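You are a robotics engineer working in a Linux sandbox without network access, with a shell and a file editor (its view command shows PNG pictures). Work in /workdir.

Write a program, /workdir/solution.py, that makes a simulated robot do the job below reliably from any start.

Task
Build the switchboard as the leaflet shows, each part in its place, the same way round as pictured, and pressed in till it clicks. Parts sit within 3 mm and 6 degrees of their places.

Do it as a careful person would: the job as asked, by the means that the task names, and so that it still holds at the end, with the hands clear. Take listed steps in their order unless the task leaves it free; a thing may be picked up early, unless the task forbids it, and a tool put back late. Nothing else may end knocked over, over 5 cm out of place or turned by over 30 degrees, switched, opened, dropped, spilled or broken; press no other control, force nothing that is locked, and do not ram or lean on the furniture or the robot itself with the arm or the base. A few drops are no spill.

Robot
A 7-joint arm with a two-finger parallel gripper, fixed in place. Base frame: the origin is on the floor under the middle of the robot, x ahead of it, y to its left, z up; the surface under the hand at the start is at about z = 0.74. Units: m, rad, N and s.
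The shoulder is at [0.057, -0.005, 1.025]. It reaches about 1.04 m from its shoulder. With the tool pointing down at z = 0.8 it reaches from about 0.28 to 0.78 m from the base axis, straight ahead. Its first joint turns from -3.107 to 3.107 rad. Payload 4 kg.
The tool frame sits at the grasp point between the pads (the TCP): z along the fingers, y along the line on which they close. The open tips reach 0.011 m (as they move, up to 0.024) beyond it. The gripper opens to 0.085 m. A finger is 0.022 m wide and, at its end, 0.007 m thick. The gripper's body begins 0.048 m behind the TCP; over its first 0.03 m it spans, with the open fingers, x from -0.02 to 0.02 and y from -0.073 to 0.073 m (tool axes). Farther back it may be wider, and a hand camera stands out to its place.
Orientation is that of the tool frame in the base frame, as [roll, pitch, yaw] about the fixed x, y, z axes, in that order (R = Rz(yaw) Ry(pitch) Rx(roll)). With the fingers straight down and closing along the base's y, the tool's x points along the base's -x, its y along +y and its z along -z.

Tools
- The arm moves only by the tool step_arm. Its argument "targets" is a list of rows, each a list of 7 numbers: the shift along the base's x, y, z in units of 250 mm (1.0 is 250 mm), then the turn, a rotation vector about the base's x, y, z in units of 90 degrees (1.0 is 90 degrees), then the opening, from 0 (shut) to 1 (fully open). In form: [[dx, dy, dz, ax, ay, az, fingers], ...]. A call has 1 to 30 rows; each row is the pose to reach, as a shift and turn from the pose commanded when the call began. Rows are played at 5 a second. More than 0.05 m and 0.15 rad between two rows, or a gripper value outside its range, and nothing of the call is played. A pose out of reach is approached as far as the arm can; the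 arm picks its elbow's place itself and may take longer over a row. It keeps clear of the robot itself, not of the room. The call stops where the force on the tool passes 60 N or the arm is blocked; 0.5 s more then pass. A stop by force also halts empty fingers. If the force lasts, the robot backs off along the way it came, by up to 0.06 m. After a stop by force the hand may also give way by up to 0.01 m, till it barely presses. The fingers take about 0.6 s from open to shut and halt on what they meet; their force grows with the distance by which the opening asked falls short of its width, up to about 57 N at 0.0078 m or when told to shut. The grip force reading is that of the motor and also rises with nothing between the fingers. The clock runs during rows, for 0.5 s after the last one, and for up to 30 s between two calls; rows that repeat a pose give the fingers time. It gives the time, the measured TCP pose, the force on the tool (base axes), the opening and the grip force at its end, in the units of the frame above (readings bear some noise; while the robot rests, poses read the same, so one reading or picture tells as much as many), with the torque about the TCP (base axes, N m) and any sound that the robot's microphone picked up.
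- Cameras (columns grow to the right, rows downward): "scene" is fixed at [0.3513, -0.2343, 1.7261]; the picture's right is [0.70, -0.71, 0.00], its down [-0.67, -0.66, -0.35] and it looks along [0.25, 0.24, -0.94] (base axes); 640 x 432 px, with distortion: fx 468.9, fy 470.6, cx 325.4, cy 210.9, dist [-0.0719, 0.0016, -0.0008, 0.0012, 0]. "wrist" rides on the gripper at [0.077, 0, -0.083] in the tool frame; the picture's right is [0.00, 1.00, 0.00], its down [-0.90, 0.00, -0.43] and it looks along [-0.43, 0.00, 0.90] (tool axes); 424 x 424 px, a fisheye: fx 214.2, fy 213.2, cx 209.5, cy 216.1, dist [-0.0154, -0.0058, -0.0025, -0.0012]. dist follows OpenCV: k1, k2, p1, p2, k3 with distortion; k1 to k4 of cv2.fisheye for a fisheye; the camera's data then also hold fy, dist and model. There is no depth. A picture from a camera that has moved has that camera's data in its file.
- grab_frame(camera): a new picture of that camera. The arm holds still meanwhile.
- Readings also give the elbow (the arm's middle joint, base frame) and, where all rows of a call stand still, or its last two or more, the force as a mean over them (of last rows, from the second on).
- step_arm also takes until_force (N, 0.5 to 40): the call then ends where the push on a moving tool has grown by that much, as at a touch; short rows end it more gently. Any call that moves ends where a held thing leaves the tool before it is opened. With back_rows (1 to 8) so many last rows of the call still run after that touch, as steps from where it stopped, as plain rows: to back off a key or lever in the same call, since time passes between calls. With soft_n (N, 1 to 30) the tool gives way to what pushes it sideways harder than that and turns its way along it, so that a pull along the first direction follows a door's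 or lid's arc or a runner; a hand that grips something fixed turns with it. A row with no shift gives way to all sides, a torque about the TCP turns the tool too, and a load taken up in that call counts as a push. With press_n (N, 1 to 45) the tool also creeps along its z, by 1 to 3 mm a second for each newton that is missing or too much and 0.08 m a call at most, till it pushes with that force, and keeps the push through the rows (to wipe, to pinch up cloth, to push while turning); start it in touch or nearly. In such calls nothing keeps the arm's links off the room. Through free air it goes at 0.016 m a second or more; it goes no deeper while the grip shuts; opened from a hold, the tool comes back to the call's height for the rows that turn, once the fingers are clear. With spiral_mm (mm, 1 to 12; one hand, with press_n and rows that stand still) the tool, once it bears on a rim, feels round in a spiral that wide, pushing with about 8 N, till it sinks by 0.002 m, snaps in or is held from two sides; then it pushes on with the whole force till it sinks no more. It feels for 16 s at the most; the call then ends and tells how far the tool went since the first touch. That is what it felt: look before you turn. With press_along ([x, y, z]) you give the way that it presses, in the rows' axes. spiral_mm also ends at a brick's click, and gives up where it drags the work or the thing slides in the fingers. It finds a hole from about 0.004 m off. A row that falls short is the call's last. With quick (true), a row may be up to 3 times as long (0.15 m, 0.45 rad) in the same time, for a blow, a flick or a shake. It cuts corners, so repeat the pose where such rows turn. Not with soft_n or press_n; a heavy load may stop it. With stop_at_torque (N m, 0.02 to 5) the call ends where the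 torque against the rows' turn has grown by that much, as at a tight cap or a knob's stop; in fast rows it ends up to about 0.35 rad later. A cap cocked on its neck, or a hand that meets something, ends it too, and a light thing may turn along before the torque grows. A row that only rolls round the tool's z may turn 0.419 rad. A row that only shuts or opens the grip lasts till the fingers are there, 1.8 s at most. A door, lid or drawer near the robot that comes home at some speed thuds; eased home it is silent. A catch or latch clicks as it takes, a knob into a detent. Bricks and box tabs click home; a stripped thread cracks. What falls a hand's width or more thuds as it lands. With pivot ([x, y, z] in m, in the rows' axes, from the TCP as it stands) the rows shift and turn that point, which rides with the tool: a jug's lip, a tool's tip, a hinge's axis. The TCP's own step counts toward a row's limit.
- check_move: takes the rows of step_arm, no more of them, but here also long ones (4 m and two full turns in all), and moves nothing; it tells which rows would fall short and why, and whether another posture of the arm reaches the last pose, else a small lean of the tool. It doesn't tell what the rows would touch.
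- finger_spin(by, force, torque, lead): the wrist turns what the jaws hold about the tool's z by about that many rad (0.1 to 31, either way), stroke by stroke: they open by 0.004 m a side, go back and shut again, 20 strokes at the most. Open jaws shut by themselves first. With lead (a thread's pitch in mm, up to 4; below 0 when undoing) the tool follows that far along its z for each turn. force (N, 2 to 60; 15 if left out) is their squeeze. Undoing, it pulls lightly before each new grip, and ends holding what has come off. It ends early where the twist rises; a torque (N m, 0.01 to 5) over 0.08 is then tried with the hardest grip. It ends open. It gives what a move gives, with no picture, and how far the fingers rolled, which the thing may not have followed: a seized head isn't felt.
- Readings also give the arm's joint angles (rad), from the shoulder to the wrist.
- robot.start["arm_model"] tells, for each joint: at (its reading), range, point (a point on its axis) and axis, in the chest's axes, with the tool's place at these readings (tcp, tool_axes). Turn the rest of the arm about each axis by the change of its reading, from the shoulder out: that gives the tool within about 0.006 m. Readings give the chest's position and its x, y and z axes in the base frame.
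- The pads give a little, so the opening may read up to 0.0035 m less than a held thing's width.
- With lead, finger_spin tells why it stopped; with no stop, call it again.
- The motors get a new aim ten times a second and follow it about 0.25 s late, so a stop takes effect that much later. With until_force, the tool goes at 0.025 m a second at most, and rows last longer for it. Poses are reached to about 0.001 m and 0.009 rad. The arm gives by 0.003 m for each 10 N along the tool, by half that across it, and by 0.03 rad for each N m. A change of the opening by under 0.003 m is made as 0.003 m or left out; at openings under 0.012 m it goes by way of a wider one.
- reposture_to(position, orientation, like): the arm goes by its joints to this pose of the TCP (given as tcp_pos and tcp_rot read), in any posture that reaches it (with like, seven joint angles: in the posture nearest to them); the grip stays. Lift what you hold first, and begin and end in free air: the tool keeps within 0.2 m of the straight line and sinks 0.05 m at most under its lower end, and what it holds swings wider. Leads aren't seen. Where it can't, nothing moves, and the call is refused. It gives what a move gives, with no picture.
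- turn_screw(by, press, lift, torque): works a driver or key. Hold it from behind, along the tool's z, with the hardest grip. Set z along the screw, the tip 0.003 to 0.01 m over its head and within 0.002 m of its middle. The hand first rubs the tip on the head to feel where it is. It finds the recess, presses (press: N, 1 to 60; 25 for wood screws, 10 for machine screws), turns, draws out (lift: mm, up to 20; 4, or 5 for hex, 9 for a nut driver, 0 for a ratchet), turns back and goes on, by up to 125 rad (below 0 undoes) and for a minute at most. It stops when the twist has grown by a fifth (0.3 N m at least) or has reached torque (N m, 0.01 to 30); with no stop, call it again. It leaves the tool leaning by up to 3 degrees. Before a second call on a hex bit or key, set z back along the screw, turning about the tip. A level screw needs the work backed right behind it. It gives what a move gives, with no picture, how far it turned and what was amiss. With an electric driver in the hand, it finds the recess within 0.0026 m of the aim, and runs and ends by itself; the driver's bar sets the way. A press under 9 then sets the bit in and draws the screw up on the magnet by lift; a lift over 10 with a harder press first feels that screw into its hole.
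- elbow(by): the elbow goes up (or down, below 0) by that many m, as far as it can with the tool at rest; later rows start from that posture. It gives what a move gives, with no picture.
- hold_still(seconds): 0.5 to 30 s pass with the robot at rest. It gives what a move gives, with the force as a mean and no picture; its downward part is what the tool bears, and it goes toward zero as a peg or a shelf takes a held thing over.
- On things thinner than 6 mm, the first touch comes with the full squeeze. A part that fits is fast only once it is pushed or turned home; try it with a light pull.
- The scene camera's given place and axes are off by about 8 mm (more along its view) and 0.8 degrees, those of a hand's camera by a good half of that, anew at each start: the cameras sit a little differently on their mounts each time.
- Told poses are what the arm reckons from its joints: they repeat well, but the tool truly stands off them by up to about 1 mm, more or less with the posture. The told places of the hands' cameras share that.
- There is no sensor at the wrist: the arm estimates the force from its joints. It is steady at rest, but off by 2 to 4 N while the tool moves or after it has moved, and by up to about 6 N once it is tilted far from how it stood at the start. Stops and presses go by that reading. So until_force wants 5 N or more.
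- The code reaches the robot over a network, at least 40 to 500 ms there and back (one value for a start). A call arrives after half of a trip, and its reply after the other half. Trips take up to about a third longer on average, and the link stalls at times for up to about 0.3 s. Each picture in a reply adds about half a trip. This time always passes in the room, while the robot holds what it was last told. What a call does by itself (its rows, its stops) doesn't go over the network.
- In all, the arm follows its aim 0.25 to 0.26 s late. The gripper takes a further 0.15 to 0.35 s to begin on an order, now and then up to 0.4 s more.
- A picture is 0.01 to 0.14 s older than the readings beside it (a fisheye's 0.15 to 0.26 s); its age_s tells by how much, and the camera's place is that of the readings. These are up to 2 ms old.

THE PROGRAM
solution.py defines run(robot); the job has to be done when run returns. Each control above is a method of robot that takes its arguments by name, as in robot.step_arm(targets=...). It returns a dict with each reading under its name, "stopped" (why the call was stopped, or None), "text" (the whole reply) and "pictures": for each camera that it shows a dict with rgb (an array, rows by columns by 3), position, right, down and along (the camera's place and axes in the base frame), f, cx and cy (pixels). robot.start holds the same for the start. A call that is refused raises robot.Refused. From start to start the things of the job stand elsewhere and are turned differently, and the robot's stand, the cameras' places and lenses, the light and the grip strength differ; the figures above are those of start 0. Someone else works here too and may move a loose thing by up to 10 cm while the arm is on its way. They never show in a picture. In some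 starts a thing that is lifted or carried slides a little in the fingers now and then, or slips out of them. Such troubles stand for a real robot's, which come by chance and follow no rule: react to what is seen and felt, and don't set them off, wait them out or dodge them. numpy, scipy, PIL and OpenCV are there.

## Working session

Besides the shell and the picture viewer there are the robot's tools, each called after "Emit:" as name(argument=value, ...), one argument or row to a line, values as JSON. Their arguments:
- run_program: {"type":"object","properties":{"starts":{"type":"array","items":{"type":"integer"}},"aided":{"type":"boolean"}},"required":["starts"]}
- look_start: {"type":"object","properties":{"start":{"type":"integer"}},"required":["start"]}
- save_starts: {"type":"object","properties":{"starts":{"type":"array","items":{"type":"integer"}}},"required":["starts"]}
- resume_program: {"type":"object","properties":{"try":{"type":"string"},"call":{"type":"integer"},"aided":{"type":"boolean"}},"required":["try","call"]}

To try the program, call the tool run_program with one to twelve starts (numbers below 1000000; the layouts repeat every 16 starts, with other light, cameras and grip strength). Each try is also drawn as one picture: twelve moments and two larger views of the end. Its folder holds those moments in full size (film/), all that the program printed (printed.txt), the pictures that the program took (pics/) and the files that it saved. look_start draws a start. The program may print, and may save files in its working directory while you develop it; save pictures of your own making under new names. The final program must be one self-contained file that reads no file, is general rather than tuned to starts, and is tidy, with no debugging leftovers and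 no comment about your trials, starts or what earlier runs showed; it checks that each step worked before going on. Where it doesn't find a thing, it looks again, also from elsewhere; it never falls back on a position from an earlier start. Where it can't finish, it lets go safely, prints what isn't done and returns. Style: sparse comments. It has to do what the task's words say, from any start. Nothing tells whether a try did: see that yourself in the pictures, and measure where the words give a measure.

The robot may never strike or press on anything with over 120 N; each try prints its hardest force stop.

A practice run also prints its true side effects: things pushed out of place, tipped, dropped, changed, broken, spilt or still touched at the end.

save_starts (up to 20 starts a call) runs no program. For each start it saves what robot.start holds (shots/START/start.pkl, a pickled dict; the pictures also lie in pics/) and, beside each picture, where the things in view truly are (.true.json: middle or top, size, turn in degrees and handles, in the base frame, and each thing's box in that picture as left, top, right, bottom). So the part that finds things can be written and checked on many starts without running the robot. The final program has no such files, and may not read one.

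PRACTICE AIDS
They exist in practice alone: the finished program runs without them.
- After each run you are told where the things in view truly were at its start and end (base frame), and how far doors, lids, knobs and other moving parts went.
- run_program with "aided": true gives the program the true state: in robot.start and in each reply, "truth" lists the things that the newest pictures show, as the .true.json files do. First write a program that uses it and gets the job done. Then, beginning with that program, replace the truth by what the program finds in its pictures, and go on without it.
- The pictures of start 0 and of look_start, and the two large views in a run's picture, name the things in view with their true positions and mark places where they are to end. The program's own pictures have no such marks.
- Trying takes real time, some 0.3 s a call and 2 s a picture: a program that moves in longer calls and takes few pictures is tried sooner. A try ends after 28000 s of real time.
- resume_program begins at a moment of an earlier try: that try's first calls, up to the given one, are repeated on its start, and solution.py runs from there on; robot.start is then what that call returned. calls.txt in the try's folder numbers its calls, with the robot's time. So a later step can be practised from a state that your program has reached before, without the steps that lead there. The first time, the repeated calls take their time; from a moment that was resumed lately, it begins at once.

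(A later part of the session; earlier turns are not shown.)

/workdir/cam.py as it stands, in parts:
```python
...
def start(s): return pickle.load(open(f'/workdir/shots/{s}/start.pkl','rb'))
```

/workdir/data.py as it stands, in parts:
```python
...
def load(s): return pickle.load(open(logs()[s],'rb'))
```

```bash
cd /workdir && cat src/b_arm.py src/e_room.py
```

```text
# ---------------------------------------------------------------- the arm

FULL_OPENING = 85.0
WRIST_LENGTH = 309.5
GIVE = 0.55  # mm for each newton of a press


def tip(opening):
    """How far the fingertips reach beyond the TCP."""
    return np.sqrt(57.15 ** 2 - (opening / 2 - 5.3) ** 2) - 32.6


def finger_boxes(opening):
    """Pads, their backs, knuckles and links as (low, high) in the tool frame."""
    side, end = opening / 2, tip(opening)
    boxes = [((-11, side, end - 38), (11, side + 7.5, end)),
             ((-11, side, end - 38), (11, side + 13, end - 18)),
             ((-20, side - 2, end - 56), (20, side + 31, end - 37)),
             ((-14, 0, -92), (14, min(side + 44, 73), end - 46))]
    return [np.sort(np.array(box) * [1, s, 1], axis=0) for box in boxes for s in (1, -1)]


def box_skin(low, high, step):
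    points = grid(*[np.linspace(a, b, int(np.ceil((b - a) / step)) + 1) for a, b in zip(low, high)]).reshape(-1, 3)
    return points[((points == low) | (points == high)).any(1)]


@cache
def hand_points(opening):
    """Points on the pads, and points on the rest of the hand up to the wrist."""
    boxes = finger_boxes(opening)
    pads = np.vstack([box_skin(*box, 7.5) for box in boxes[:4]])
    boxes = boxes[4:] + [((-58, -18, -112), (-34, 18, -79)), ((40, -46, -160), (72, 46, -128)),
                         ((60, -14, -114), (100, 14, -78))]
    angle, z = grid(np.radians(np.arange(0, 360, 22.5)), np.arange(-79, -330, -20)).reshape(-1, 2).T
    radius = np.where(z > -125, 38, 46)
    tube = np.c_[radius * np.cos(angle), radius * np.sin(angle), z]
    return np.float32(pads), np.float32(np.vstack([box_skin(*box, 15) for box in boxes] + [tube]))


class Kinematics:
    def __init__(self, start):
        model = start['arm_model']
        chest = pose(np.array(start['chest position']) * 1e3, np.array(start['chest axes']).T)
        self.at = np.array(model['at'])
        self.limit = np.array(model['range'])
        self.points = apply(chest, np.array(model['point']) * 1e3)
        axes = np.array(model['axis']) @ chest[:3, :3].T
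        self.axes = axes / np.linalg.norm(axes, axis=1, keepdims=True)
        self.cross = np.cross(np.eye(3)[None], self.axes[:, None])
        self.tcp = chest @ pose(np.array(model['tcp']) * 1e3, np.array(model['tool_axes']).T)

    def forward(self, joints):
        """Tool poses, joint places and joint axes for rows of joint angles."""
        angle = (joints - self.at)[..., None, None]
        steps = np.tile(np.eye(4), (len(joints), 7, 1, 1))
        steps[..., :3, :3] += np.sin(angle) * self.cross + (1 - np.cos(angle)) * (self.cross @ self.cross)
        steps[..., :3, 3] = self.points - np.einsum('njab,jb->nja', steps[..., :3, :3], self.points)
        for j in range(1, 7):
            steps[:, j] = steps[:, j - 1] @ steps[:, j]
        points = np.einsum('njab,jb->nja', steps[..., :3, :3], self.points) + steps[..., :3, 3]
        return steps[:, 6] @ self.tcp, points, np.einsum('njab,jb->nja', steps[..., :3, :3], self.axes)

    def allowed(self, joints):
        """Whether postures keep off the joints' limits and off the singularities, where the elbow may swing either way."""
        inside = (joints > self.limit[:, 0] + 0.08) & (joints < self.limit[:, 1] - 0.08)
        elbow, roll, bend = joints[..., 3], joints[..., 4], joints[..., 5]
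        return inside.all(-1) & (elbow > 0.3) & (np.abs(bend) > 0.15) & (np.hypot(bend, np.cos(roll)) > 0.37)

    def solve(self, poses, swivel):
        """Elbow-up joint angles with the third joint given, and which of them are usable."""
        wrist = poses[:, :3, 3] - WRIST_LENGTH * poses[:, :3, 2]
        joints = np.tile([0, 0.6, swivel, 1.3, 0, 0, 0.0], (len(poses), 1))
        joints[:, 0] = np.arctan2(wrist[:, 1], wrist[:, 0] - self.points[0, 0]) + 0.5 * swivel
        free = [0, 1, 3]
        for _ in range(14):
            _, points, axes = self.forward(joints)
            slope = np.cross(axes[:, free], points[:, 5:6] - points[:, free])
            step = np.linalg.solve(slope @ slope.swapaxes(1, 2) + 30 * np.eye(3), slope @ (wrist - points[:, 5])[..., None])
            joints[:, free] += np.clip(step[..., 0], -0.4, 0.4)
            joints[:, 3] = np.clip(joints[:, 3], 0.2, 2.6)
        tool, points, axes = self.forward(joints)
        basis = np.stack([np.cross(axes[:, 5], axes[:, 4]), axes[:, 5], axes[:, 4]], 1)
        rest = basis @ poses[:, :3, :3] @ tool[:, :3, :3].swapaxes(1, 2) @ basis.swapaxes(1, 2)
        joints[:, 4] = np.arctan2(rest[:, 1, 2], rest[:, 0, 2])
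        joints[:, 5] = np.arccos(np.clip(rest[:, 2, 2], -1, 1))
        joints[:, 6] = np.arctan2(rest[:, 2, 1], -rest[:, 2, 0])
        return joints, self.allowed(joints) & (np.linalg.norm(wrist - points[:, 5], axis=1) < 2)

    def follow(self, joints, poses):
        """The postures that the arm will take along these poses, or None if it can't."""
        postures, grace = [], 4 * (joints[3] < 0.45 or not self.allowed(joints))
        for goal in poses:
            for _ in range(3):
                tool, points, axes = (a[0] for a in self.forward(joints[None]))
                error = np.r_[(goal[:3, 3] - tool[:3, 3]) * 1e-3, np.radians(turn_of(goal[:3, :3] @ tool[:3, :3].T))]
                slope = np.c_[np.cross(axes, tool[:3, 3] - points) * 1e-3, axes]
                joints = joints + slope @ np.linalg.solve(slope.T @ slope + 1e-5 * np.eye(6), error)
            if np.abs(error).max() > 0.003 or len(postures) >= grace and not self.allowed(joints):
                return None
            postures.append(joints)
        return np.array(postures)


class Arm:
    def __init__(self, robot):
        self.robot = robot
        self.kinematics = Kinematics(robot.start)
        self.opening = FULL_OPENING
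        self.holding = False
        self.clicks = self.catches = 0
        self.read(robot.start)
        self.aim = self.tcp

    def read(self, reply):
        self.tcp = pose(np.array(reply['tcp_pos']) * 1e3, Rotation.from_euler('xyz', reply['tcp_rot']).as_matrix())
        self.joints = np.array(reply['joint angles'])
        self.force = np.array(reply['wrist_force'])
        self.width = reply['grip_width'] * 1e3
        self.stopped = reply.get('stopped') or ''
        self.listen(reply)
        if self.stopped:
            self.aim = self.tcp
        if self.holding and ('left the tool' in self.stopped or self.width < 8):
            self.holding = False
            raise Trouble('the part left the fingers')

    def listen(self, reply):
        """Counts the clicks, and the catches that have taken and not let go again."""
        heard = ' '.join(row for row in reply.get('text', '').splitlines() if row.startswith('heard'))
        clicks = heard.count('snap') + heard.count('click')
        self.clicks += clicks
        self.catches += clicks - heard.count('pop')

    def send(self, poses, **options):
        rows = [[*(p[:3, 3] - self.aim[:3, 3]) / 250, *turn_of(p[:3, :3] @ self.aim[:3, :3].T) / 90,
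                 min(self.opening / 85.5, 1.0)] for p in poses]
        try:
            reply = self.robot.step_arm(targets=np.round(rows, 6).tolist(), **options)
        except self.robot.Refused as refusal:
            raise Trouble(refusal) from refusal
        self.aim = poses[-1]
        self.read(reply)

    def play(self, poses):
        """Moves through free air."""
        rows = [row for a, b in zip([self.aim, *poses], [*poses, poses[-1]]) for row in line(a, b, 45, swing=7.5)]
        for part in np.array_split(np.array(rows), -(-len(rows) // 24)):
            self.send(part)
            if 'left the tool' in self.stopped:
                self.send([self.aim] + line(self.aim, part[-1])[:29])
            if self.stopped:
                raise Trouble(self.stopped)
        distance, angle = gap(self.aim, self.tcp)
        share = 1.0 if distance > 1.6 or angle > 1.0 else 0.3
        self.aim = pose(self.aim[:3, 3] + share * (self.tcp[:3, 3] - self.aim[:3, 3]),
                        turn(share * turn_of(self.tcp[:3, :3] @ self.aim[:3, :3].T)) @ self.aim[:3, :3])

    def move(self, goal, step=40.0):
        for _ in range(3):
            self.play(line(self.aim, goal, step))
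            distance, angle = gap(goal, self.tcp)
            if distance < 1.6 and angle < 1.0:
                return
        raise Trouble('the arm does not get to its pose')

    def feel(self, goal, force=7.0):
        """Moves slowly and tells whether it touched something on the way."""
        self.send(line(self.aim, goal), until_force=force)
        return bool(self.stopped)

    def fingers(self, opening):
        self.opening, self.holding = opening, False
        self.send([self.aim] * 2)

    def push(self, force, poses=None, **options):
        """Presses down, at the spot or along the poses."""
        self.send(poses or [self.aim] * 7, press_n=force, press_along=[0, 0, -1], **options)
        if not self.stopped:
            self.aim = pose((*self.aim[:2, 3], self.tcp[2, 3] - GIVE * force), self.aim[:3, :3])

    def ease(self):
        """Stops pressing."""
        self.send(line(self.aim, pose((*self.aim[:2, 3], self.tcp[2, 3]), self.aim[:3, :3]), 8))

    def lift_elbow(self):
        """Swings a sagging elbow back up, as far as the wrist's joints allow."""
        for share in 0.25, 0.5, 0.75:
            (joints,), (usable,) = self.kinematics.solve(self.tcp[None], share * self.joints[2])
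            now, then = self.kinematics.forward(np.array([self.joints, joints]))[1][:, 3, 2]
            usable &= joints[5] > 0.5 and np.abs(joints[[4, 6]]).max() < 2.6
            if usable and then > now + 5 and np.abs(joints - self.joints).max() < 1.6:
                with suppress(self.robot.Refused):
                    self.read(self.robot.elbow(by=float(then - now) * 1e-3))
                return

    def reposture(self, goal, joints):
        """Changes the posture, if the robot finds a way to it."""
        with suppress(self.robot.Refused):
            reply = self.robot.reposture_to(position=(goal[:3, 3] * 1e-3).tolist(), like=joints.tolist(),
                                            orientation=Rotation.from_matrix(goal[:3, :3]).as_euler('xyz').tolist())
            self.aim = goal
            self.read(reply)
            if self.stopped or gap(goal, self.tcp)[0] > 5:
                self.aim = self.tcp
                raise Trouble('the arm was stopped while it changed its posture')


# ---------------------------------------------------------------- the room

CELL = 2.0
ORIGIN = np.array([160.0, -600.0])
GROUND = grid(ORIGIN[0] + CELL * np.arange(450), ORIGIN[1] + CELL * np.arange(660), [TABLE])[:, :, 0].astype(np.float32)
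CARD_SLOPE = 1.6
TALLEST = 170.0
UNSEEN, STRANGE = -1, 999


def map_cells(points):
    cells = np.clip((points[..., :2] - ORIGIN) / CELL + 0.5, 0, np.array(GROUND.shape[:2]) - 1).astype(np.int32)
    return cells[..., 0], cells[..., 1]


def fill_map(canvas, points, value):
    outline = np.round((points[:, 1::-1] - ORIGIN[::-1]) / CELL * 8).astype(np.int32)
    cv2.fillConvexPoly(canvas, cv2.convexHull(outline), float(value), shift=3)


def shadow(view, things=()):
    """For each spot of the table: the height down to which the ray to it is known to be free."""
    wood = view.shows('wood') > np.maximum(view.shows('birch'), view.shows('any')) - 8
    marks = np.where(view.seen, np.where(cv2.medianBlur(np.uint8(wood), 3), 0, STRANGE), UNSEEN).astype(np.int16)
    marks = marks[view.cells(apply(view.back.astype(np.float32), GROUND))]
    known = np.zeros_like(marks)
    eye = view.frame[:3, 3]
    for thing in sorted(things, key=lambda thing: thing.top):
        points = apply(thing.frame, thing.model.vertices)
        fill_map(known, eye + (points - eye) * (eye[2] - TABLE) / (eye[2] - points[:, 2:]), thing.top - TABLE)
    return np.where(marks == STRANGE, np.where(known := cv2.dilate(known, disc(2)), known, STRANGE), marks).astype(np.int16)


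def cross_section(view, marks, height, flags=0):
    """Marks on the table, moved up along the view's rays to this height."""
    eye = view.frame[:3, 3]
    scale = max(1 - height / (eye[2] - TABLE), 0.01)
    shift = (eye[1::-1] - ORIGIN[::-1]) / CELL * (1 - scale)
    return cv2.warpAffine(marks, np.c_[np.eye(2) * scale, shift], marks.shape[::-1],
                          flags=cv2.INTER_NEAREST | flags, borderValue=UNSEEN)


def votes(views, shadows, height):
    """How many views see through each spot at this height, and how many see something strange there."""
    free, strange = np.zeros((2, *GROUND.shape[:2]), np.uint8)
    for view, marks in zip(views, shadows):
        layer = cross_section(view, marks, height)
        free += (layer >= 0) & (layer < height)
        strange += layer == STRANGE
    return free, strange


def span(flags, cells):
    """The first and the last coordinate of the longest run of flags."""
    runs, _ = ndimage.label(ndimage.median_filter(flags, 7))
    if not runs.any():
        raise Trouble('no table in view')
    return cells[runs == np.bincount(runs[runs > 0]).argmax()][[0, -1]]


class Room:
    """The heights of all that is no part of the job: walls, standing cards and other things."""

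    def __init__(self, views):
        shadows = [shadow(view) for view in views]
        free, strange = votes(views, shadows, 1)
        wood = cv2.morphologyEx(np.uint8(free > strange), cv2.MORPH_OPEN, disc(3)) > 0
        xs, ys = GROUND[:, 0, 0], GROUND[0, :, 1]
        self.right, self.left = span(wood.sum(0) > 25, ys)
        self.front, self.back = span(wood.sum(1) > 8, xs)
        self.walls = (GROUND[..., 1] < self.right) | (GROUND[..., 0] > self.back + 20)
        self.cards = self.find_cards(views, shadows)
        self.open = ~self.walls & (cv2.dilate(self.cards, disc(3)) == 0)
        self.open &= (GROUND[..., 0] > self.front + 14) & (GROUND[..., 0] < self.back - 10)
        free, strange = votes(views, self.own_shadows(views, shadows), 85)
        self.low = (cv2.erode(np.uint8(self.open), disc(3)) > 0) & (2 * free >= strange)
        self.take(np.where(GROUND[..., 1] < self.right, 2000, TALLEST))

    def take(self, heights):
        self.heights = heights.astype(np.float32)
        self.around = cv2.dilate(self.heights, np.ones((61, 61), np.uint8)) + TABLE

    def avoid(self, place):
        self.take(np.maximum(self.heights, 40 * (np.linalg.norm(GROUND[..., :2] - place[:2], axis=2) < 45)))

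    def own_shadows(self, views, shadows):
        """The shadows without those of the cards and the walls."""
        wide = cv2.dilate(self.cards, disc(3))
        for view, marks in zip(views, shadows):
            covered = [cross_section(view, wide, height, cv2.WARP_INVERSE_MAP) > height for height in range(10, 260, 10)]
            marks[(marks == STRANGE) & (~self.open | np.any(covered, 0))] = UNSEEN
        return shadows

    def measure(self, views, things):
        shadows = self.own_shadows(views, [shadow(view, things) for view in views])
        heights = np.zeros_like(self.cards)
        solid = np.uint8(self.open)
        for height in range(4, int(TALLEST), 8):
            free, strange = votes(views, shadows, height)
            solid = cv2.morphologyEx(solid & (strange >= 2) & (strange > 3 * free), cv2.MORPH_OPEN, disc(1))
            heights[solid > 0] = height + 6
        # Thin or shiny things hardly show, so whatever is broad counts as tall.
        free, strange = votes(views, shadows, 4)
        broad = cv2.morphologyEx(np.uint8(self.open & (strange > np.maximum(free, 1))), cv2.MORPH_CLOSE, disc(7))
        heights[cv2.dilate(cv2.erode(broad, disc(8)), disc(6)) > 0] = TALLEST
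        hidden = np.zeros_like(heights)
        for plate in (thing for thing in things if thing.kind in PLATES):
            fill_map(hidden, apply(plate.frame, plate.model.vertices), 10)
        self.take(np.where(self.walls, 2000, np.max([heights, hidden, self.cards], 0)))

    def find_cards(self, views, shadows):
        """Finds cards that lean back, as wide slopes that no view sees through."""
        steps = np.arange(2, 160, 4)
        hits = []
        for height in steps:
            free, strange = votes(views, shadows, height)
            solid = (strange > 2 * free) | (free + strange == 0) & (height > 30)
            hits.append(np.roll(solid, -round(height / CARD_SLOPE / CELL), 0))
        foot = np.all(hits[:3], 0) & (np.mean(hits, 0) > 0.93) & (GROUND[..., 0] > self.back - 280) & ~self.walls
        xs = GROUND[:, 0, 0]
        start = ndimage.median_filter(np.where(foot.any(0), xs[foot.argmax(0)], 2000), 45)
        return np.clip((xs[:, None] - start) * CARD_SLOPE, 0, 280).astype(np.float32)
```

```bash
cd /workdir && sed -n 455,546p runs/044_start2013/calls.txt | cut -c1-120 | paste - - - - ; python - <<'E'
import glob,json,os,re
fs=sorted(glob.glob('runs/044_start2013/pics/*_wrist.png'))
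calls=[l.split() for l in open('runs/044_start2013/calls.txt') if 'grab_frame' in l]
print(len(fs),len(calls))
for f,c in list(zip(fs[-len(calls):],calls)):
    if 1030<float(c[1])<1290:
        j=json.load(open(f.replace('.png','.json')))
        print(os.path.basename(f),c[0],c[1],[round(v*1000) for v in j['position']],[round(v,2) for v in j['along']])
E
```

```text
455 986.3 s step_arm	456 988.7 s step_arm	457 991.2 s step_arm	458 992.6 s step_arm
459 994.0 s step_arm	460 995.7 s step_arm	461 999.3 s step_arm	462 999.6 s grab_frame
463 1001.5 s step_arm	464 1004.0 s step_arm	465 1004.2 s grab_frame	466 1006.3 s step_arm
467 1007.9 s step_arm	468 1011.8 s step_arm	469 1012.1 s grab_frame	470 1014.5 s step_arm
471 1016.4 s step_arm	472 1018.6 s step_arm	473 1019.8 s step_arm	474 1021.8 s step_arm
475 1023.4 s step_arm	476 1025.0 s step_arm	477 1027.1 s step_arm	478 1028.4 s step_arm
479 1029.9 s step_arm	480 1032.3 s step_arm	481 1034.8 s step_arm	482 1037.2 s step_arm
483 1039.6 s step_arm	484 1040.8 s step_arm	485 1042.2 s step_arm	486 1056.3 s step_arm
487 1058.3 s step_arm	488 1058.6 s grab_frame	489 1061.4 s step_arm	490 1061.8 s grab_frame
491 1064.7 s step_arm	492 1065.0 s grab_frame	493 1067.9 s step_arm	494 1068.2 s grab_frame
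495 1071.1 s step_arm	496 1071.4 s grab_frame	497 1074.0 s step_arm	498 1074.3 s grab_frame
499 1077.4 s step_arm	500 1077.7 s grab_frame	501 1080.7 s step_arm	502 1081.1 s grab_frame
503 1084.3 s step_arm	504 1084.6 s grab_frame	505 1089.7 s step_arm	506 1090.0 s grab_frame
507 1093.8 s step_arm	508 1094.1 s grab_frame	509 1097.6 s step_arm	510 1097.9 s grab_frame
511 1101.7 s step_arm	512 1102.0 s grab_frame	513 1105.8 s step_arm	514 1106.1 s grab_frame
515 1109.6 s step_arm	516 1110.0 s grab_frame	517 1117.5 s step_arm	518 1122.0 s step_arm
519 1125.4 s step_arm	520 1125.7 s grab_frame	521 1128.2 s step_arm	522 1130.6 s step_arm
523 1130.9 s grab_frame	524 1133.1 s step_arm	525 1134.7 s step_arm	526 1138.0 s step_arm
527 1139.6 s step_arm	528 1147.8 s step_arm	529 1149.7 s step_arm	530 1150.0 s grab_frame
531 1152.5 s step_arm	532 1152.8 s grab_frame	533 1155.3 s step_arm	534 1155.6 s grab_frame
535 1159.6 s step_arm	536 1160.0 s grab_frame	537 1163.0 s step_arm	538 1163.3 s grab_frame
539 1166.7 s step_arm	540 1167.0 s grab_frame	541 1169.6 s step_arm	542 1170.0 s grab_frame
543 1172.7 s step_arm	544 1173.0 s grab_frame	545 1176.0 s step_arm	546 1176.4 s grab_frame
203 202
538_wrist.png 488 1058.6 [699, -310, 1031] [-0.27, -0.03, -0.96]
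540_wrist.png 490 1061.8 [700, -125, 1031] [-0.25, -0.09, -0.96]
542_wrist.png 492 1065.0 [699, 60, 1030] [-0.22, -0.15, -0.96]
544_wrist.png 494 1068.2 [700, 245, 1030] [-0.17, -0.2, -0.96]
546_wrist.png 496 1071.4 [644, 431, 1030] [-0.12, -0.24, -0.96]
548_wrist.png 498 1074.3 [520, 430, 1031] [-0.12, -0.24, -0.96]
550_wrist.png 500 1077.7 [519, 184, 1031] [-0.18, -0.19, -0.96]
552_wrist.png 502 1081.1 [520, -63, 1030] [-0.24, -0.11, -0.96]
554_wrist.png 504 1084.6 [520, -310, 1030] [-0.27, -0.03, -0.96]
557_wrist.png 506 1090.0 [575, -83, 989] [-0.0, 0.71, -0.7]
559_wrist.png 508 1094.1 [604, 65, 1044] [-0.01, 0.01, -1.0]
561_wrist.png 510 1097.9 [638, 101, 1041] [-0.09, 0.0, -1.0]
563_wrist.png 512 1102.0 [679, 224, 1004] [-0.38, -0.44, -0.81]
565_wrist.png 514 1106.1 [563, 164, 1042] [0.02, -0.09, -1.0]
567_wrist.png 516 1110.0 [456, 242, 989] [0.46, -0.55, -0.7]
571_wrist.png 520 1125.7 [789, -321, 938] [0.48, 0.09, -0.87]
574_wrist.png 523 1130.9 [808, -319, 877] [0.49, 0.08, -0.87]
582_wrist.png 530 1150.0 [673, -335, 980] [0.14, -0.05, -0.99]
584_wrist.png 532 1152.8 [756, -281, 980] [0.14, -0.05, -0.99]
586_wrist.png 534 1155.6 [728, -185, 980] [0.15, -0.05, -0.99]
588_wrist.png 536 1160.0 [701, -310, 1031] [-0.16, 0.21, -0.96]
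590_wrist.png 538 1163.3 [701, -140, 1031] [-0.2, 0.18, -0.96]
592_wrist.png 540 1167.0 [700, 30, 1030] [-0.23, 0.12, -0.96]
594_wrist.png 542 1170.0 [700, 201, 1030] [-0.26, 0.06, -0.96]
596_wrist.png 544 1173.0 [679, 370, 1031] [-0.26, 0.01, -0.97]
598_wrist.png 546 1176.4 [440, 370, 1030] [-0.27, 0.01, -0.96]
600_wrist.png 548 1179.7 [440, 144, 1031] [-0.25, 0.08, -0.96]
602_wrist.png 550 1183.2 [440, -83, 1030] [-0.21, 0.16, -0.96]
606_wrist.png 554 1192.8 [441, -310, 1031] [-0.16, 0.22, -0.96]
608_wrist.png 556 1196.8 [575, -83, 989] [-0.0, 0.71, -0.7]
610_wrist.png 558 1200.7 [605, 65, 1045] [-0.01, 0.01, -1.0]
612_wrist.png 560 1204.5 [639, 100, 1041] [-0.09, 0.0, -1.0]
614_wrist.png 562 1208.6 [677, 223, 1004] [-0.37, -0.44, -0.82]
617_wrist.png 564 1212.5 [564, 164, 1041] [0.02, -0.09, -1.0]
620_wrist.png 567 1218.3 [457, 242, 989] [0.46, -0.55, -0.7]
625_wrist.png 572 1267.9 [672, -336, 980] [0.15, -0.05, -0.99]
627_wrist.png 574 1270.7 [756, -281, 980] [0.15, -0.05, -0.99]
630_wrist.png 576 1273.5 [728, -186, 979] [0.15, -0.06, -0.99]
632_wrist.png 578 1276.9 [729, -310, 1050] [-0.24, 0.11, -0.96]
634_wrist.png 580 1280.1 [730, -132, 1050] [-0.26, 0.05, -0.96]
636_wrist.png 582 1283.2 [730, 45, 1050] [-0.27, -0.02, -0.96]
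638_wrist.png 584 1286.1 [731, 223, 1049] [-0.26, -0.08, -0.96]
640_wrist.png 586 1289.3 [692, 401, 1050] [-0.23, -0.14, -0.96]
```

```bash
cd /workdir && python - <<'E'
import cv2,numpy as np
d='runs/044_start2013/pics/'
ims=[]
for n in (538,571,574,582,584,586):
    im=cv2.imread(d+f'{n}_wrist.png'); im=cv2.resize(im,None,fx=1.2,fy=1.2,interpolation=cv2.INTER_CUBIC)
    cv2.putText(im,str(n),(5,20),0,0.7,(0,255,255),2); ims.append(im)
cv2.imwrite('/tmp/v1.png',np.vstack([np.hstack(ims[:3]),np.hstack(ims[3:])]))
E
cat runs/044_start2013/pics/574_wrist.json | head -c 900; echo; cat debug_tail.py | head -80; cat build.sh; cat mk_resume.py
```

```text
{"position": [0.8078, -0.3187, 0.8774], "right": [0.1663, -0.9861, -0.0009], "down": [-0.8581, -0.1443, -0.4928], "along": [0.4857, 0.0827, -0.8702], "f": 214.2, "cx": 209.5, "cy": 216.1, "fy": 213.2, "dist": [-0.0154, -0.0058, -0.0025, -0.0012], "model": "fisheye", "age_s": 0.204}


import pickle, time, traceback
MAXS=9
def _instrument():
    import functools
    G=globals(); out=open('trace.txt','w'); pk=open('log.pkl','wb'); depth=[0]; S={}
    def say(*a): print(f"{S.get('t',0):6.1f}",' '*depth[0]+' '.join(str(x) for x in a),file=out,flush=True)
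    def fmt(x):
        if isinstance(x,Thing): return f'<{x.kind} {x.middle.round(1).tolist()} up{x.frame[2,:3].round(2).tolist()} yaw {heading(x.frame[:,0]):.0f} m {getattr(x,"match",0):.2f}>'
        if isinstance(x,Grip): return f'<grip {"xyz"[np.abs(x.tool[:3,1]).argmax()]} w{x.width} o{x.opening} c{x.cost:.1f}{" skew"*x.skew}>'
        if isinstance(x,np.ndarray) and x.shape==(4,4):
            y,l=yaw_and_lean(x) if x[2,2]<-0.3 else (heading(x[:,0]),x[2,:3]*10)
            return f'[{x[0,3]:.1f},{x[1,3]:.1f},{x[2,3]:.1f} y{y:.0f} l{l[0]:.0f},{l[1]:.0f}]'
        if isinstance(x,tuple): return ' '.join(fmt(y) for y in x)
        if isinstance(x,(bool,int,float,str,np.bool_)) or x is None: return str(x)
        return ''
    def wrap_(owner,name,after=None,entry=True):
        f=getattr(owner,name) if owner else G[name]
        @functools.wraps(f)
        def g(*a,**k):
            args=fmt(a)
            if entry: say(name,args)
            depth[0]+=1; t0=time.process_time()
            try: r=f(*a,**k)
            except Trouble as e:
                depth[0]-=1; say(name,'!!',type(e).__name__,e); raise
            depth[0]-=1
            if after: say(name,'' if entry else args,'->',fmt(r),after(*a),f'({time.process_time()-t0:.1f}s)')
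            return r
        if owner: setattr(owner,name,g)
        else: G[name]=g
    st=lambda arm,*a:f'tcp {fmt(arm.tcp)} F {arm.force.round().tolist()} w {arm.width:.1f} clicks {arm.clicks} q {arm.joints.round(1).tolist()} {arm.stopped[:60]}'
    for n in 'feel','push','fingers','reposture','lift_elbow': wrap_(Arm,n,st,False)
    wrap_(Pilot,'rise_to',lambda p,*a:st(p.arm),False); wrap_(Pilot,'travel',lambda p,*a:st(p.arm),False)
    for n in 'pick','lay','drag','insert','press','fasten','search','put_down': wrap_(Job,n)
    wrap_(Job,'choose',lambda *a:'',False); wrap_(Job,'aim',lambda j,*a:'hand '+fmt(j.held)+' tcp '+fmt(j.arm.tcp),False)
    wrap_(Job,'take_stock',lambda j,*a:'\n'+'\n'.join('          '+fmt(t)+truth(t) for t in j.others()),False)
    def truth(t):
        T=[u for u in S.get('all',{}).values() if t.kind.split()[0] in u['name'] and (t.kind=='knob')==('knob' in u['name'])]
        if not T: return ''
        u=min(T,key=lambda u:np.linalg.norm(np.array(u['centre'])*1e3-t.middle))
        return f" TRUE d {(np.array(u['centre'])*1e3-t.middle).round(1).tolist()} yaw {u['yaw']} tilt {u['tilt']}"
    def keep(tag):
        def after(t,v,*a):
            pickle.dump(dict(tag=tag,kind=t.kind,frame=t.frame,n=S['n'],before=S['before'],others=[(o.kind,o.frame) for o in S['job'].others(t) if o.frame is not S['before']]),pk); pk.flush()
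            return fmt(t)+f' pic {S["n"]}'+truth(t)+f' lead {t.lead:.2f}'
        return after
    for n in 'refit','refit_held':
        def pre(f):
            def g(t,*a): S['before']=t.frame; return f(t,*a)
            return g
        G[n]=pre(G[n]); wrap_(None,n,keep(n),False)
    read=Arm.read
    def rd(self,reply):
        S['t']=reply.get('time_s',0)
        for row in reply.get('text','').splitlines():
            if not row.startswith(('time_s','tcp_','wrist_force','mean force','torque','grip_width','grasp_force','joint angles','elbow','joints allow','chest ','stopped','stops so far','taken')): say('##',row[:160])
        if reply.get('stopped') and 'as much as was asked' not in reply['stopped']: say('## stopped',reply['stopped'][:200])
        read(self,reply)
    Arm.read=rd
    look=Job.look
    def lk(self):
        S['job']=self; v=look(self); S['n']=S.get('n',-1)+1; r=S['reply']; p=dict(r['pictures']['wrist']); p['rgb']=cv2.imencode('.jpg',p['rgb'],[1,97])[1]
        pickle.dump(dict(tag='pic',n=S['n'],t=S['t'],pic=p,tcp=self.arm.tcp,opening=self.arm.width,joints=self.arm.joints,truth=r.get('truth'),error=self.mount.error,doubt=self.mount.doubt),pk); pk.flush()
        return v
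    Job.look=lk
    tour=Job.tour
    def tr(self,*a): S['keep']=70; return tour(self,*a)
    Job.tour=tr
    ch=Job.choose
    def c2(self,*a): S['keep']=0; return ch(self,*a)
    Job.choose=c2
    se=Job.search
    def s2(self):
        S['ns']=S.get('ns',0)+1
        if S['ns']>MAXS: raise SystemExit('too many searches')
        return se(self)
    Job.search=s2
    run0=G['run']
#!/bin/bash
cd /workdir; ./mk.sh; if [ "$1" = final ]; then cp lib.py solution.py; else cat lib.py debug_tail.py > solution.py; fi; python -m py_compile solution.py; python -m pyflakes lib.py 2>/dev/null
"""usage: mk_resume.py RUN done  -> solution.py that takes up the job with so many parts built in"""
from dev import *
import sys
run,done=sys.argv[1],int(sys.argv[2]); P,R=log(run)
err=P[max(P)]['error']; box=R[0]['others'][0][1]
import zlib,base64
rm=Room([lview(P[i],err,4) for i in range(16)]); blob=base64.b64encode(zlib.compress(pickle.dumps(rm.__dict__)))
missed=[[*map(float,sys.argv[3:5]),750]] if len(sys.argv)>3 else []
src=open('lib.py').read()+f'''
def _prepare(self):
    self.arm.fingers(self.arm.width+0.0) if False else None
    self.arm.play([shifted(self.arm.aim, Z*(980-self.arm.aim[2,3]))])
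    self.arm.fingers(FULL_OPENING)
    self.arm.reposture(HOME, self.arm.kinematics.solve(HOME[None], 0.0)[0][0])
    self.mount.error=np.array({err.tolist()}); self.mount.doubt=4
    views=[self.look()]; self.room=Room(views)
    box=Thing('box',np.array({box.tolist()})); self.pilot.box=box.frame
    import zlib,base64,pickle; self.room.__dict__.update(pickle.loads(zlib.decompress(base64.b64decode({blob!r}))))
    views+=self.view_table()+self.view_box(); self.missed0=[np.array(m) for m in {missed}]
    self.board=[box]+[Thing(k,box.frame@pose(p)) for k,p in STEPS[:{done}]]
    self.done=self.arm.catches={done}
    self.take_stock(views)
Job.prepare=_prepare
'''
src=src.replace("self.missed.clear()","self.missed=self.missed0; self.missed0=[]")
src=src.replace("for kind, _ in STEPS:","for kind, _ in STEPS[self.done:]:")
src=src.replace("self.mount = Mount(robot.start['pictures']['wrist'], self.arm.tcp)","self.mount = Mount(robot.grab_frame(camera='wrist')['pictures']['wrist'], self.arm.tcp)")
src=src.replace("model = start['arm_model']",f"model = start.get('arm_model') or {__import__('cam').start(int(run.split('start')[1])%16)['arm_model']!r}")
open('solution.py','w').write(src+open('debug_tail.py').read())
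```

View /tmp/v1.png

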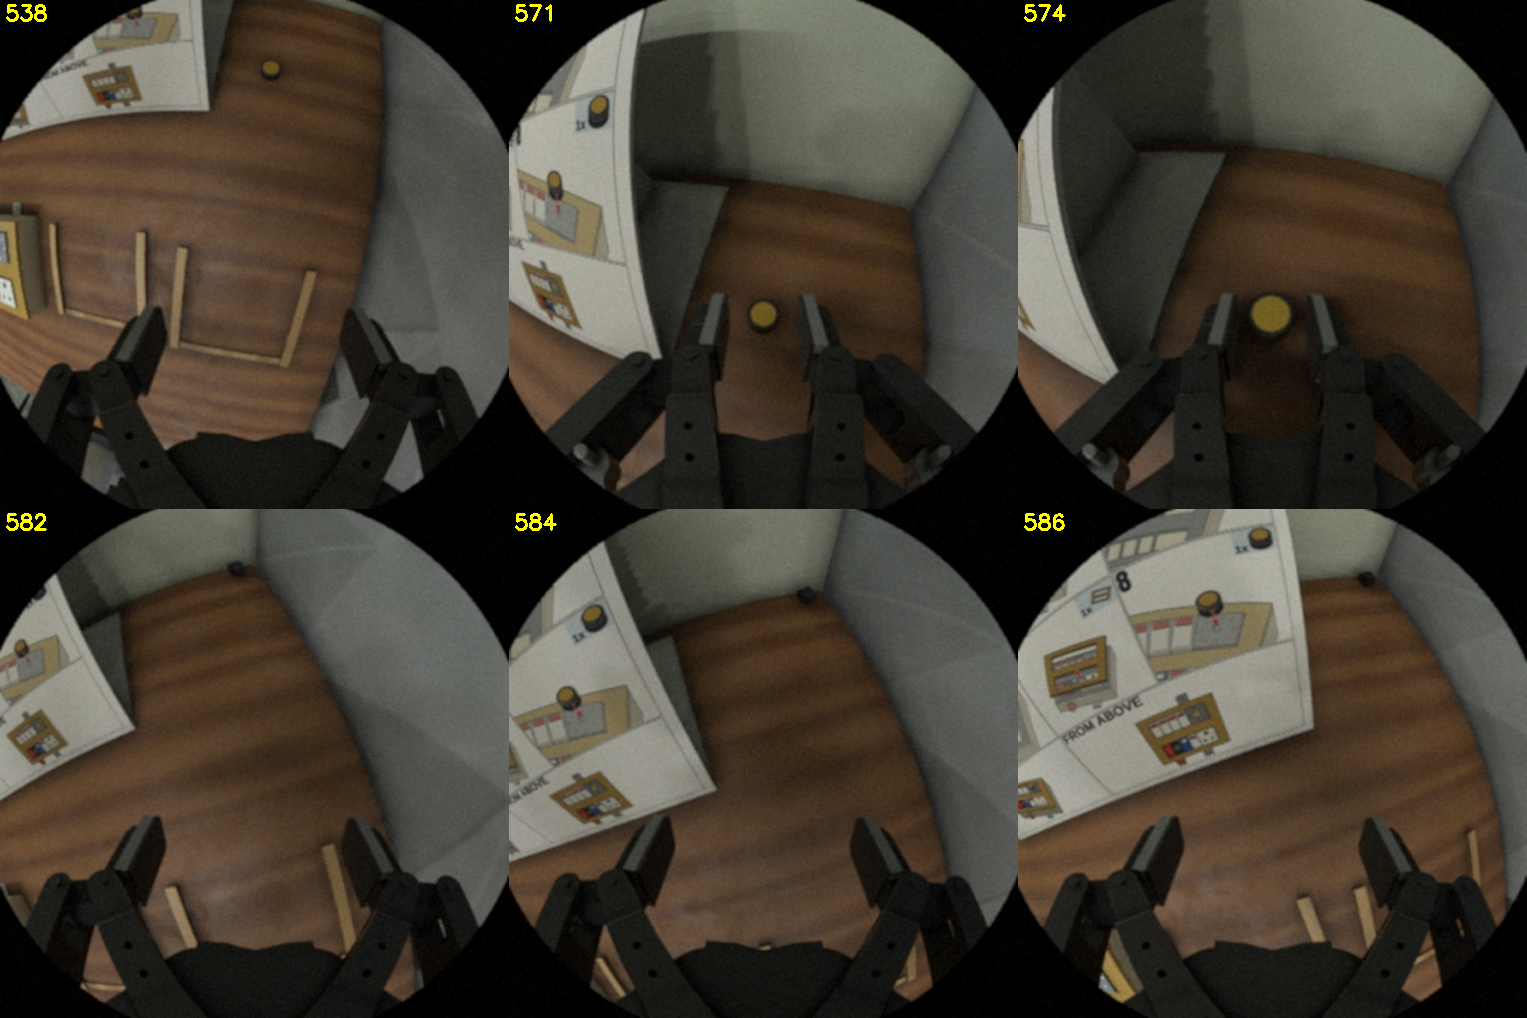

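```bash
cd /workdir && cat > solution.py <<'E'
import cv2
def run(robot):
    print(robot.start['text'][:900])
    for i in range(2):
        r = robot.grab_frame(camera='wrist')
        cv2.imwrite(f'probe_{i}.png', r['pictures']['wrist']['rgb'][..., ::-1])
        h = robot.hold_still(seconds=5)
        print(h['time_s'], h['grip_width'], h['grasp_force'], h['stopped'], [l for l in h['text'].splitlines() if l.startswith('heard')])
E
```

```text
(no output)
```

Emit:
resume_program(
  try="044_start2013",
  call=525,
)

```text
start 2013: the program ran to its end; ended at 1147 s after 4 calls; force stops 2, the hardest at 60 N; side effects: sb knob is still touched; picture: runs/045_start2013/film.png
truly, at the start (base frame, m): module frame middle [0.469, -0.105, 0.751], turned -81.0 degrees; light switch module middle [0.763, 0.249, 0.751], turned 72.0 degrees; light switch module middle [0.729, 0.072, 0.751], turned -108.0 degrees; light switch module middle [0.705, -0.16, 0.757], turned -113.0 degrees; light switch module middle [0.7, -0.298, 0.757], turned -58.0 degrees; fan dimmer module middle [0.807, -0.406, 0.761], turned 0.0 degrees; pilot lamp module middle [0.699, 0.204, 0.751], turned -177.0 degrees; fuse module middle [0.731, -0.047, 0.757], turned -86.0 degrees; bell push module middle [0.698, 0.137, 0.751], turned 131.0 degrees; light switch module middle [0.682, -0.235, 0.751], turned -11.0 degrees; socket module middle [0.725, 0.006, 0.756], turned -86.0 degrees; dimmer knob middle [0.848, -0.312, 0.747], turned 140.0 degrees; cover plate middle [0.491, -0.333, 0.752], turned -103.0 degrees; plate rest middle [0.554, -0.308, 0.745], turned -94.0 degrees; plate rest middle [0.572, -0.11, 0.745], turned -90.0 degrees
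truly, at the end (base frame, m): module frame middle [0.575, 0.1, 0.781], turned -90.0 degrees; light switch module middle [0.539, 0.089, 0.783], turned -90.0 degrees; light switch module middle [0.611, 0.111, 0.783], turned -90.0 degrees; light switch module middle [0.611, 0.134, 0.783], turned -90.0 degrees; light switch module middle [0.611, 0.089, 0.783], turned -90.0 degrees; fan dimmer module middle [0.611, 0.055, 0.786], turned -90.0 degrees; pilot lamp module middle [0.539, 0.157, 0.782], turned -90.0 degrees; fuse module middle [0.539, 0.134, 0.782], turned -90.0 degrees; bell push module middle [0.539, 0.112, 0.783], turned -90.0 degrees; light switch module middle [0.611, 0.156, 0.783], turned -90.0 degrees; socket module middle [0.539, 0.055, 0.781], turned -90.0 degrees; dimmer knob middle [0.827, -0.316, 0.807], turned 140.0 degrees; cover plate middle [0.575, 0.1, 0.789], turned -90.0 degrees; plate rest middle [0.554, -0.308, 0.745], turned -94.0 degrees; switchboard leaflet middle [0.884, -0.04, 0.873], turned -90.0 degrees; plate rest middle [0.572, -0.11, 0.745], turned -90.0 degrees
time_s: 1134.7
tcp_pos: [0.8108, -0.3188, 0.8255]
tcp_rot: [-3.138, -0.958, 0.164]
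wrist_force: [-2.0, 3.1, -2.1]
torque: [-0.2, -0.58, -0.56]
grip_width: 0.0241
grasp_force: 60.1
joint angles: [-0.859, 1.194, -0.529, 1.145, -0.852, 0.349, 1.714]
elbow: [0.3099, -0.2999, 1.182]
joints allow a turn about the tool's z of: [4.887, -2.793]
chest position: [0.0002, -0.0002, 1.0247]
chest axes: [[1.0, 0.0, 0.0], [0.0, 1.0, 0.0], [0.0, 0.0, 1.0]]
stops so far: 2, the hardest at 60 N
1141.0 0.0241 59.9 None []
1147.2 0.0241 59.5 None []
```

Emit:
resume_program(
  try="044_start2013",
  call=526,
)

```text
start 2013: the program ran to its end; ended at 1152 s after 4 calls; force stops 0; side effects: sb knob is still touched; picture: runs/046_start2013/film.png
truly, at the start (base frame, m): module frame middle [0.469, -0.105, 0.751], turned -81.0 degrees; light switch module middle [0.763, 0.249, 0.751], turned 72.0 degrees; light switch module middle [0.729, 0.072, 0.751], turned -108.0 degrees; light switch module middle [0.705, -0.16, 0.757], turned -113.0 degrees; light switch module middle [0.7, -0.298, 0.757], turned -58.0 degrees; fan dimmer module middle [0.807, -0.406, 0.761], turned 0.0 degrees; pilot lamp module middle [0.699, 0.204, 0.751], turned -177.0 degrees; fuse module middle [0.731, -0.047, 0.757], turned -86.0 degrees; bell push module middle [0.698, 0.137, 0.751], turned 131.0 degrees; light switch module middle [0.682, -0.235, 0.751], turned -11.0 degrees; socket module middle [0.725, 0.006, 0.756], turned -86.0 degrees; dimmer knob middle [0.848, -0.312, 0.747], turned 140.0 degrees; cover plate middle [0.491, -0.333, 0.752], turned -103.0 degrees; plate rest middle [0.554, -0.308, 0.745], turned -94.0 degrees; plate rest middle [0.572, -0.11, 0.745], turned -90.0 degrees
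truly, at the end (base frame, m): module frame middle [0.575, 0.1, 0.781], turned -90.0 degrees; light switch module middle [0.539, 0.089, 0.783], turned -90.0 degrees; light switch module middle [0.611, 0.111, 0.783], turned -90.0 degrees; light switch module middle [0.611, 0.134, 0.783], turned -90.0 degrees; light switch module middle [0.611, 0.089, 0.783], turned -90.0 degrees; fan dimmer module middle [0.611, 0.055, 0.786], turned -90.0 degrees; pilot lamp module middle [0.539, 0.157, 0.782], turned -90.0 degrees; fuse module middle [0.539, 0.134, 0.782], turned -90.0 degrees; bell push module middle [0.539, 0.112, 0.783], turned -90.0 degrees; light switch module middle [0.611, 0.156, 0.783], turned -90.0 degrees; socket module middle [0.539, 0.055, 0.781], turned -90.0 degrees; dimmer knob middle [0.61, -0.152, 0.986], turned 137.0 degrees; cover plate middle [0.575, 0.1, 0.789], turned -90.0 degrees; plate rest middle [0.572, -0.11, 0.745], turned -90.0 degrees; plate rest middle [0.554, -0.308, 0.745], turned -94.0 degrees; switchboard leaflet middle [0.884, -0.04, 0.873], turned -90.0 degrees
time_s: 1139.2
tcp_pos: [0.6028, -0.1528, 1.0099]
tcp_rot: [3.136, -0.529, 0.166]
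wrist_force: [0.5, 1.5, -1.1]
torque: [-0.14, -0.26, -0.18]
grip_width: 0.0241
grasp_force: 60.1
joint angles: [-0.447, 0.356, -0.023, 1.684, -0.435, 0.696, 0.871]
elbow: [0.1899, -0.0679, 1.419]
joints allow a turn about the tool's z of: [4.363, -3.491]
chest position: [0.0002, -0.0002, 1.0247]
chest axes: [[1.0, 0.0, 0.0], [0.0, 1.0, 0.0], [0.0, 0.0, 1.0]]
stops so far: 2, the hardest at 60 N
1145.5 0.0241 59.9 None []
1151.9 0.0241 59.4 None []
```

```bash
cd /workdir && cp sol_043.py solution.py && cmp solution.py sol_043.py && ls -d runs/04[5-9]*
```

```text
runs/045_start2013
runs/046_start2013
```

```bash
cd /workdir && ls runs/044_start2011/film runs/044_start2010/film | head -40; python - <<'E'
import glob,json,cv2,numpy as np,os
def close(run):
    out=[]
    for f in sorted(glob.glob(f'runs/{run}/pics/*_wrist.png')):
        p=f.replace('.png','.json')
        if os.path.exists(p):
            j=json.load(open(p)); out.append((f,[round(v*1000) for v in j['position']],[round(v,2) for v in j['along']]))
    return out
for r in '044_start2010','044_start2011':
    for x in close(r)[-7:]: print(x)
E
sed -n 1,215p src/c_models.py | grep -n -i -E "SYMMETRY|dimmer|lamp|fuse|cover|knob" | head -40
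```

```text
runs/044_start2010/film:
00_0s.png
01_44s.png
02_113s.png
03_164s.png
04_233s.png
05_327s.png
06_410s.png
07_566s.png
08_781s.png
09_964s.png
10_1141s.png
11_1277s.png

runs/044_start2011/film:
00_0s.png
01_42s.png
02_112s.png
03_143s.png
04_213s.png
05_299s.png
06_414s.png
07_576s.png
08_790s.png
09_927s.png
10_1085s.png
11_1230s.png
('runs/044_start2010/pics/630_wrist.png', [574, 169, 932], [0.01, 0.43, -0.9])
('runs/044_start2010/pics/650_wrist.png', [836, -221, 934], [-0.26, 0.07, -0.96])
('runs/044_start2010/pics/653_wrist.png', [838, -222, 863], [-0.26, 0.07, -0.96])
('runs/044_start2010/pics/663_wrist.png', [313, 218, 922], [0.31, -0.3, -0.9])
('runs/044_start2010/pics/666_wrist.png', [314, 218, 852], [0.31, -0.31, -0.9])
('runs/044_start2010/pics/671_wrist.png', [611, 78, 939], [-0.0, 0.44, -0.9])
('runs/044_start2010/pics/673_wrist.png', [611, 59, 924], [0.01, 0.59, -0.81])
('runs/044_start2011/pics/575_wrist.png', [541, -296, 864], [-0.32, 0.21, -0.92])
('runs/044_start2011/pics/579_wrist.png', [575, 78, 933], [-0.0, 0.43, -0.9])
('runs/044_start2011/pics/599_wrist.png', [846, -209, 945], [-0.01, -0.0, -1.0])
('runs/044_start2011/pics/602_wrist.png', [854, -204, 878], [-0.01, -0.0, -1.0])
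('runs/044_start2011/pics/612_wrist.png', [437, 202, 923], [-0.4, 0.17, -0.9])
('runs/044_start2011/pics/615_wrist.png', [435, 204, 852], [-0.4, 0.17, -0.9])
('runs/044_start2011/pics/619_wrist.png', [610, 77, 941], [-0.0, 0.43, -0.9])
46:        """Quadrilaterals that cover the surface, each with its normal."""
165:    'cover': plate(184, 150, 'gold', [-68.4, 68.4], 12.9, 59.1),
168:    'lamp': module(21.7, 'red', block(13, 30, 32, 34, 'orange')),
169:    'fuse': module(21.7, 'black', peg(15, 32, 34, 'grey')),
170:    'dimmer': module(44.3, 'grey', peg(6, 32, 42, 'grey'),
174:    'knob': Model([peg(24, 0, 14.6, 'black'), peg(24, 14.6, 14.8, 'rim'), peg(19, 14.8, 15, 'brass')], 3.0),
176:PLATES, WIDE = ('frame', 'cover'), ('dimmer', 'socket')
178:SYMMETRY = {'box': 2, 'cover': 2, 'lamp': 2, 'fuse': 2, 'dimmer': 2, 'knob': 12}
183:    if kind == 'knob':
198:    step = 1 if kind == 'knob' else step or 360 / SYMMETRY.get(kind, 1)
```

```bash
cd /workdir && sed -n 158,180p src/c_models.py; python - <<'E'
import cv2,numpy as np
a=cv2.imread('runs/044_start2010/pics/630_wrist.png'); b=cv2.imread('runs/044_start2011/pics/579_wrist.png')
c=cv2.imread('runs/044_start2010/pics/671_wrist.png'); d=cv2.imread('runs/044_start2011/pics/619_wrist.png')
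def z(i,t):
    i=cv2.resize(i[30:290,60:360],None,fx=2.5,fy=2.5,interpolation=cv2.INTER_CUBIC); cv2.putText(i,t,(5,25),0,0.8,(0,255,255),2); return i
cv2.imwrite('/tmp/v2.png',np.vstack([np.hstack([z(a,'2010'),z(b,'2011')]),np.hstack([z(c,'2010'),z(d,'2011')])]))
E
```

```text
WIDE_COLUMN, ROW = 45.0, 36.0
MODELS = {
    'box': Model([block(177, 143, 0, 3, 'cream'),
                  *[block(184, 3.5, 0, 45, 'cream', (0, side * 73.25)) for side in (1, -1)],
                  *[block(3.5, 143, 0, 45, 'cream', (side * 90.25, 0)) for side in (1, -1)]], 9.0),
    'gland': Model([peg(19, 75, 95, 'clay', (-45, 21), pose(axes=turn(X, 90)))], 4.0),
    'frame': plate(175, 141, 'slate', [*np.add.outer(COLUMNS, [-9.9, 9.9]).ravel(), 23.85, 66.15], 16.5, 55.5),
    'cover': plate(184, 150, 'gold', [-68.4, 68.4], 12.9, 59.1),
    'switch': module(21.7, 'white', *rocker('white', 'red', 8)),
    'bell push': module(21.7, 'blue', *rocker('blue', 'white', 9)),
    'lamp': module(21.7, 'red', block(13, 30, 32, 34, 'orange')),
    'fuse': module(21.7, 'black', peg(15, 32, 34, 'grey')),
    'dimmer': module(44.3, 'grey', peg(6, 32, 42, 'grey'),
                     *[peg(3.6, 32, 32.2, 'white', turn(Z, a)[:2, 0] * 17) for a in range(0, 360, 45)]),
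    'socket': module(44.3, 'white', peg(8, 32, 32.2, 'black', (0, 11)),
                     *[peg(6, 32, 32.2, 'black', (side * 9, -9)) for side in (1, -1)]),
    'knob': Model([peg(24, 0, 14.6, 'black'), peg(24, 14.6, 14.8, 'rim'), peg(19, 14.8, 15, 'brass')], 3.0),
}
PLATES, WIDE = ('frame', 'cover'), ('dimmer', 'socket')
SMALL = tuple(kind for kind in MODELS if kind not in ('box', 'gland', *PLATES))
SYMMETRY = {'box': 2, 'cover': 2, 'lamp': 2, 'fuse': 2, 'dimmer': 2, 'knob': 12}
```

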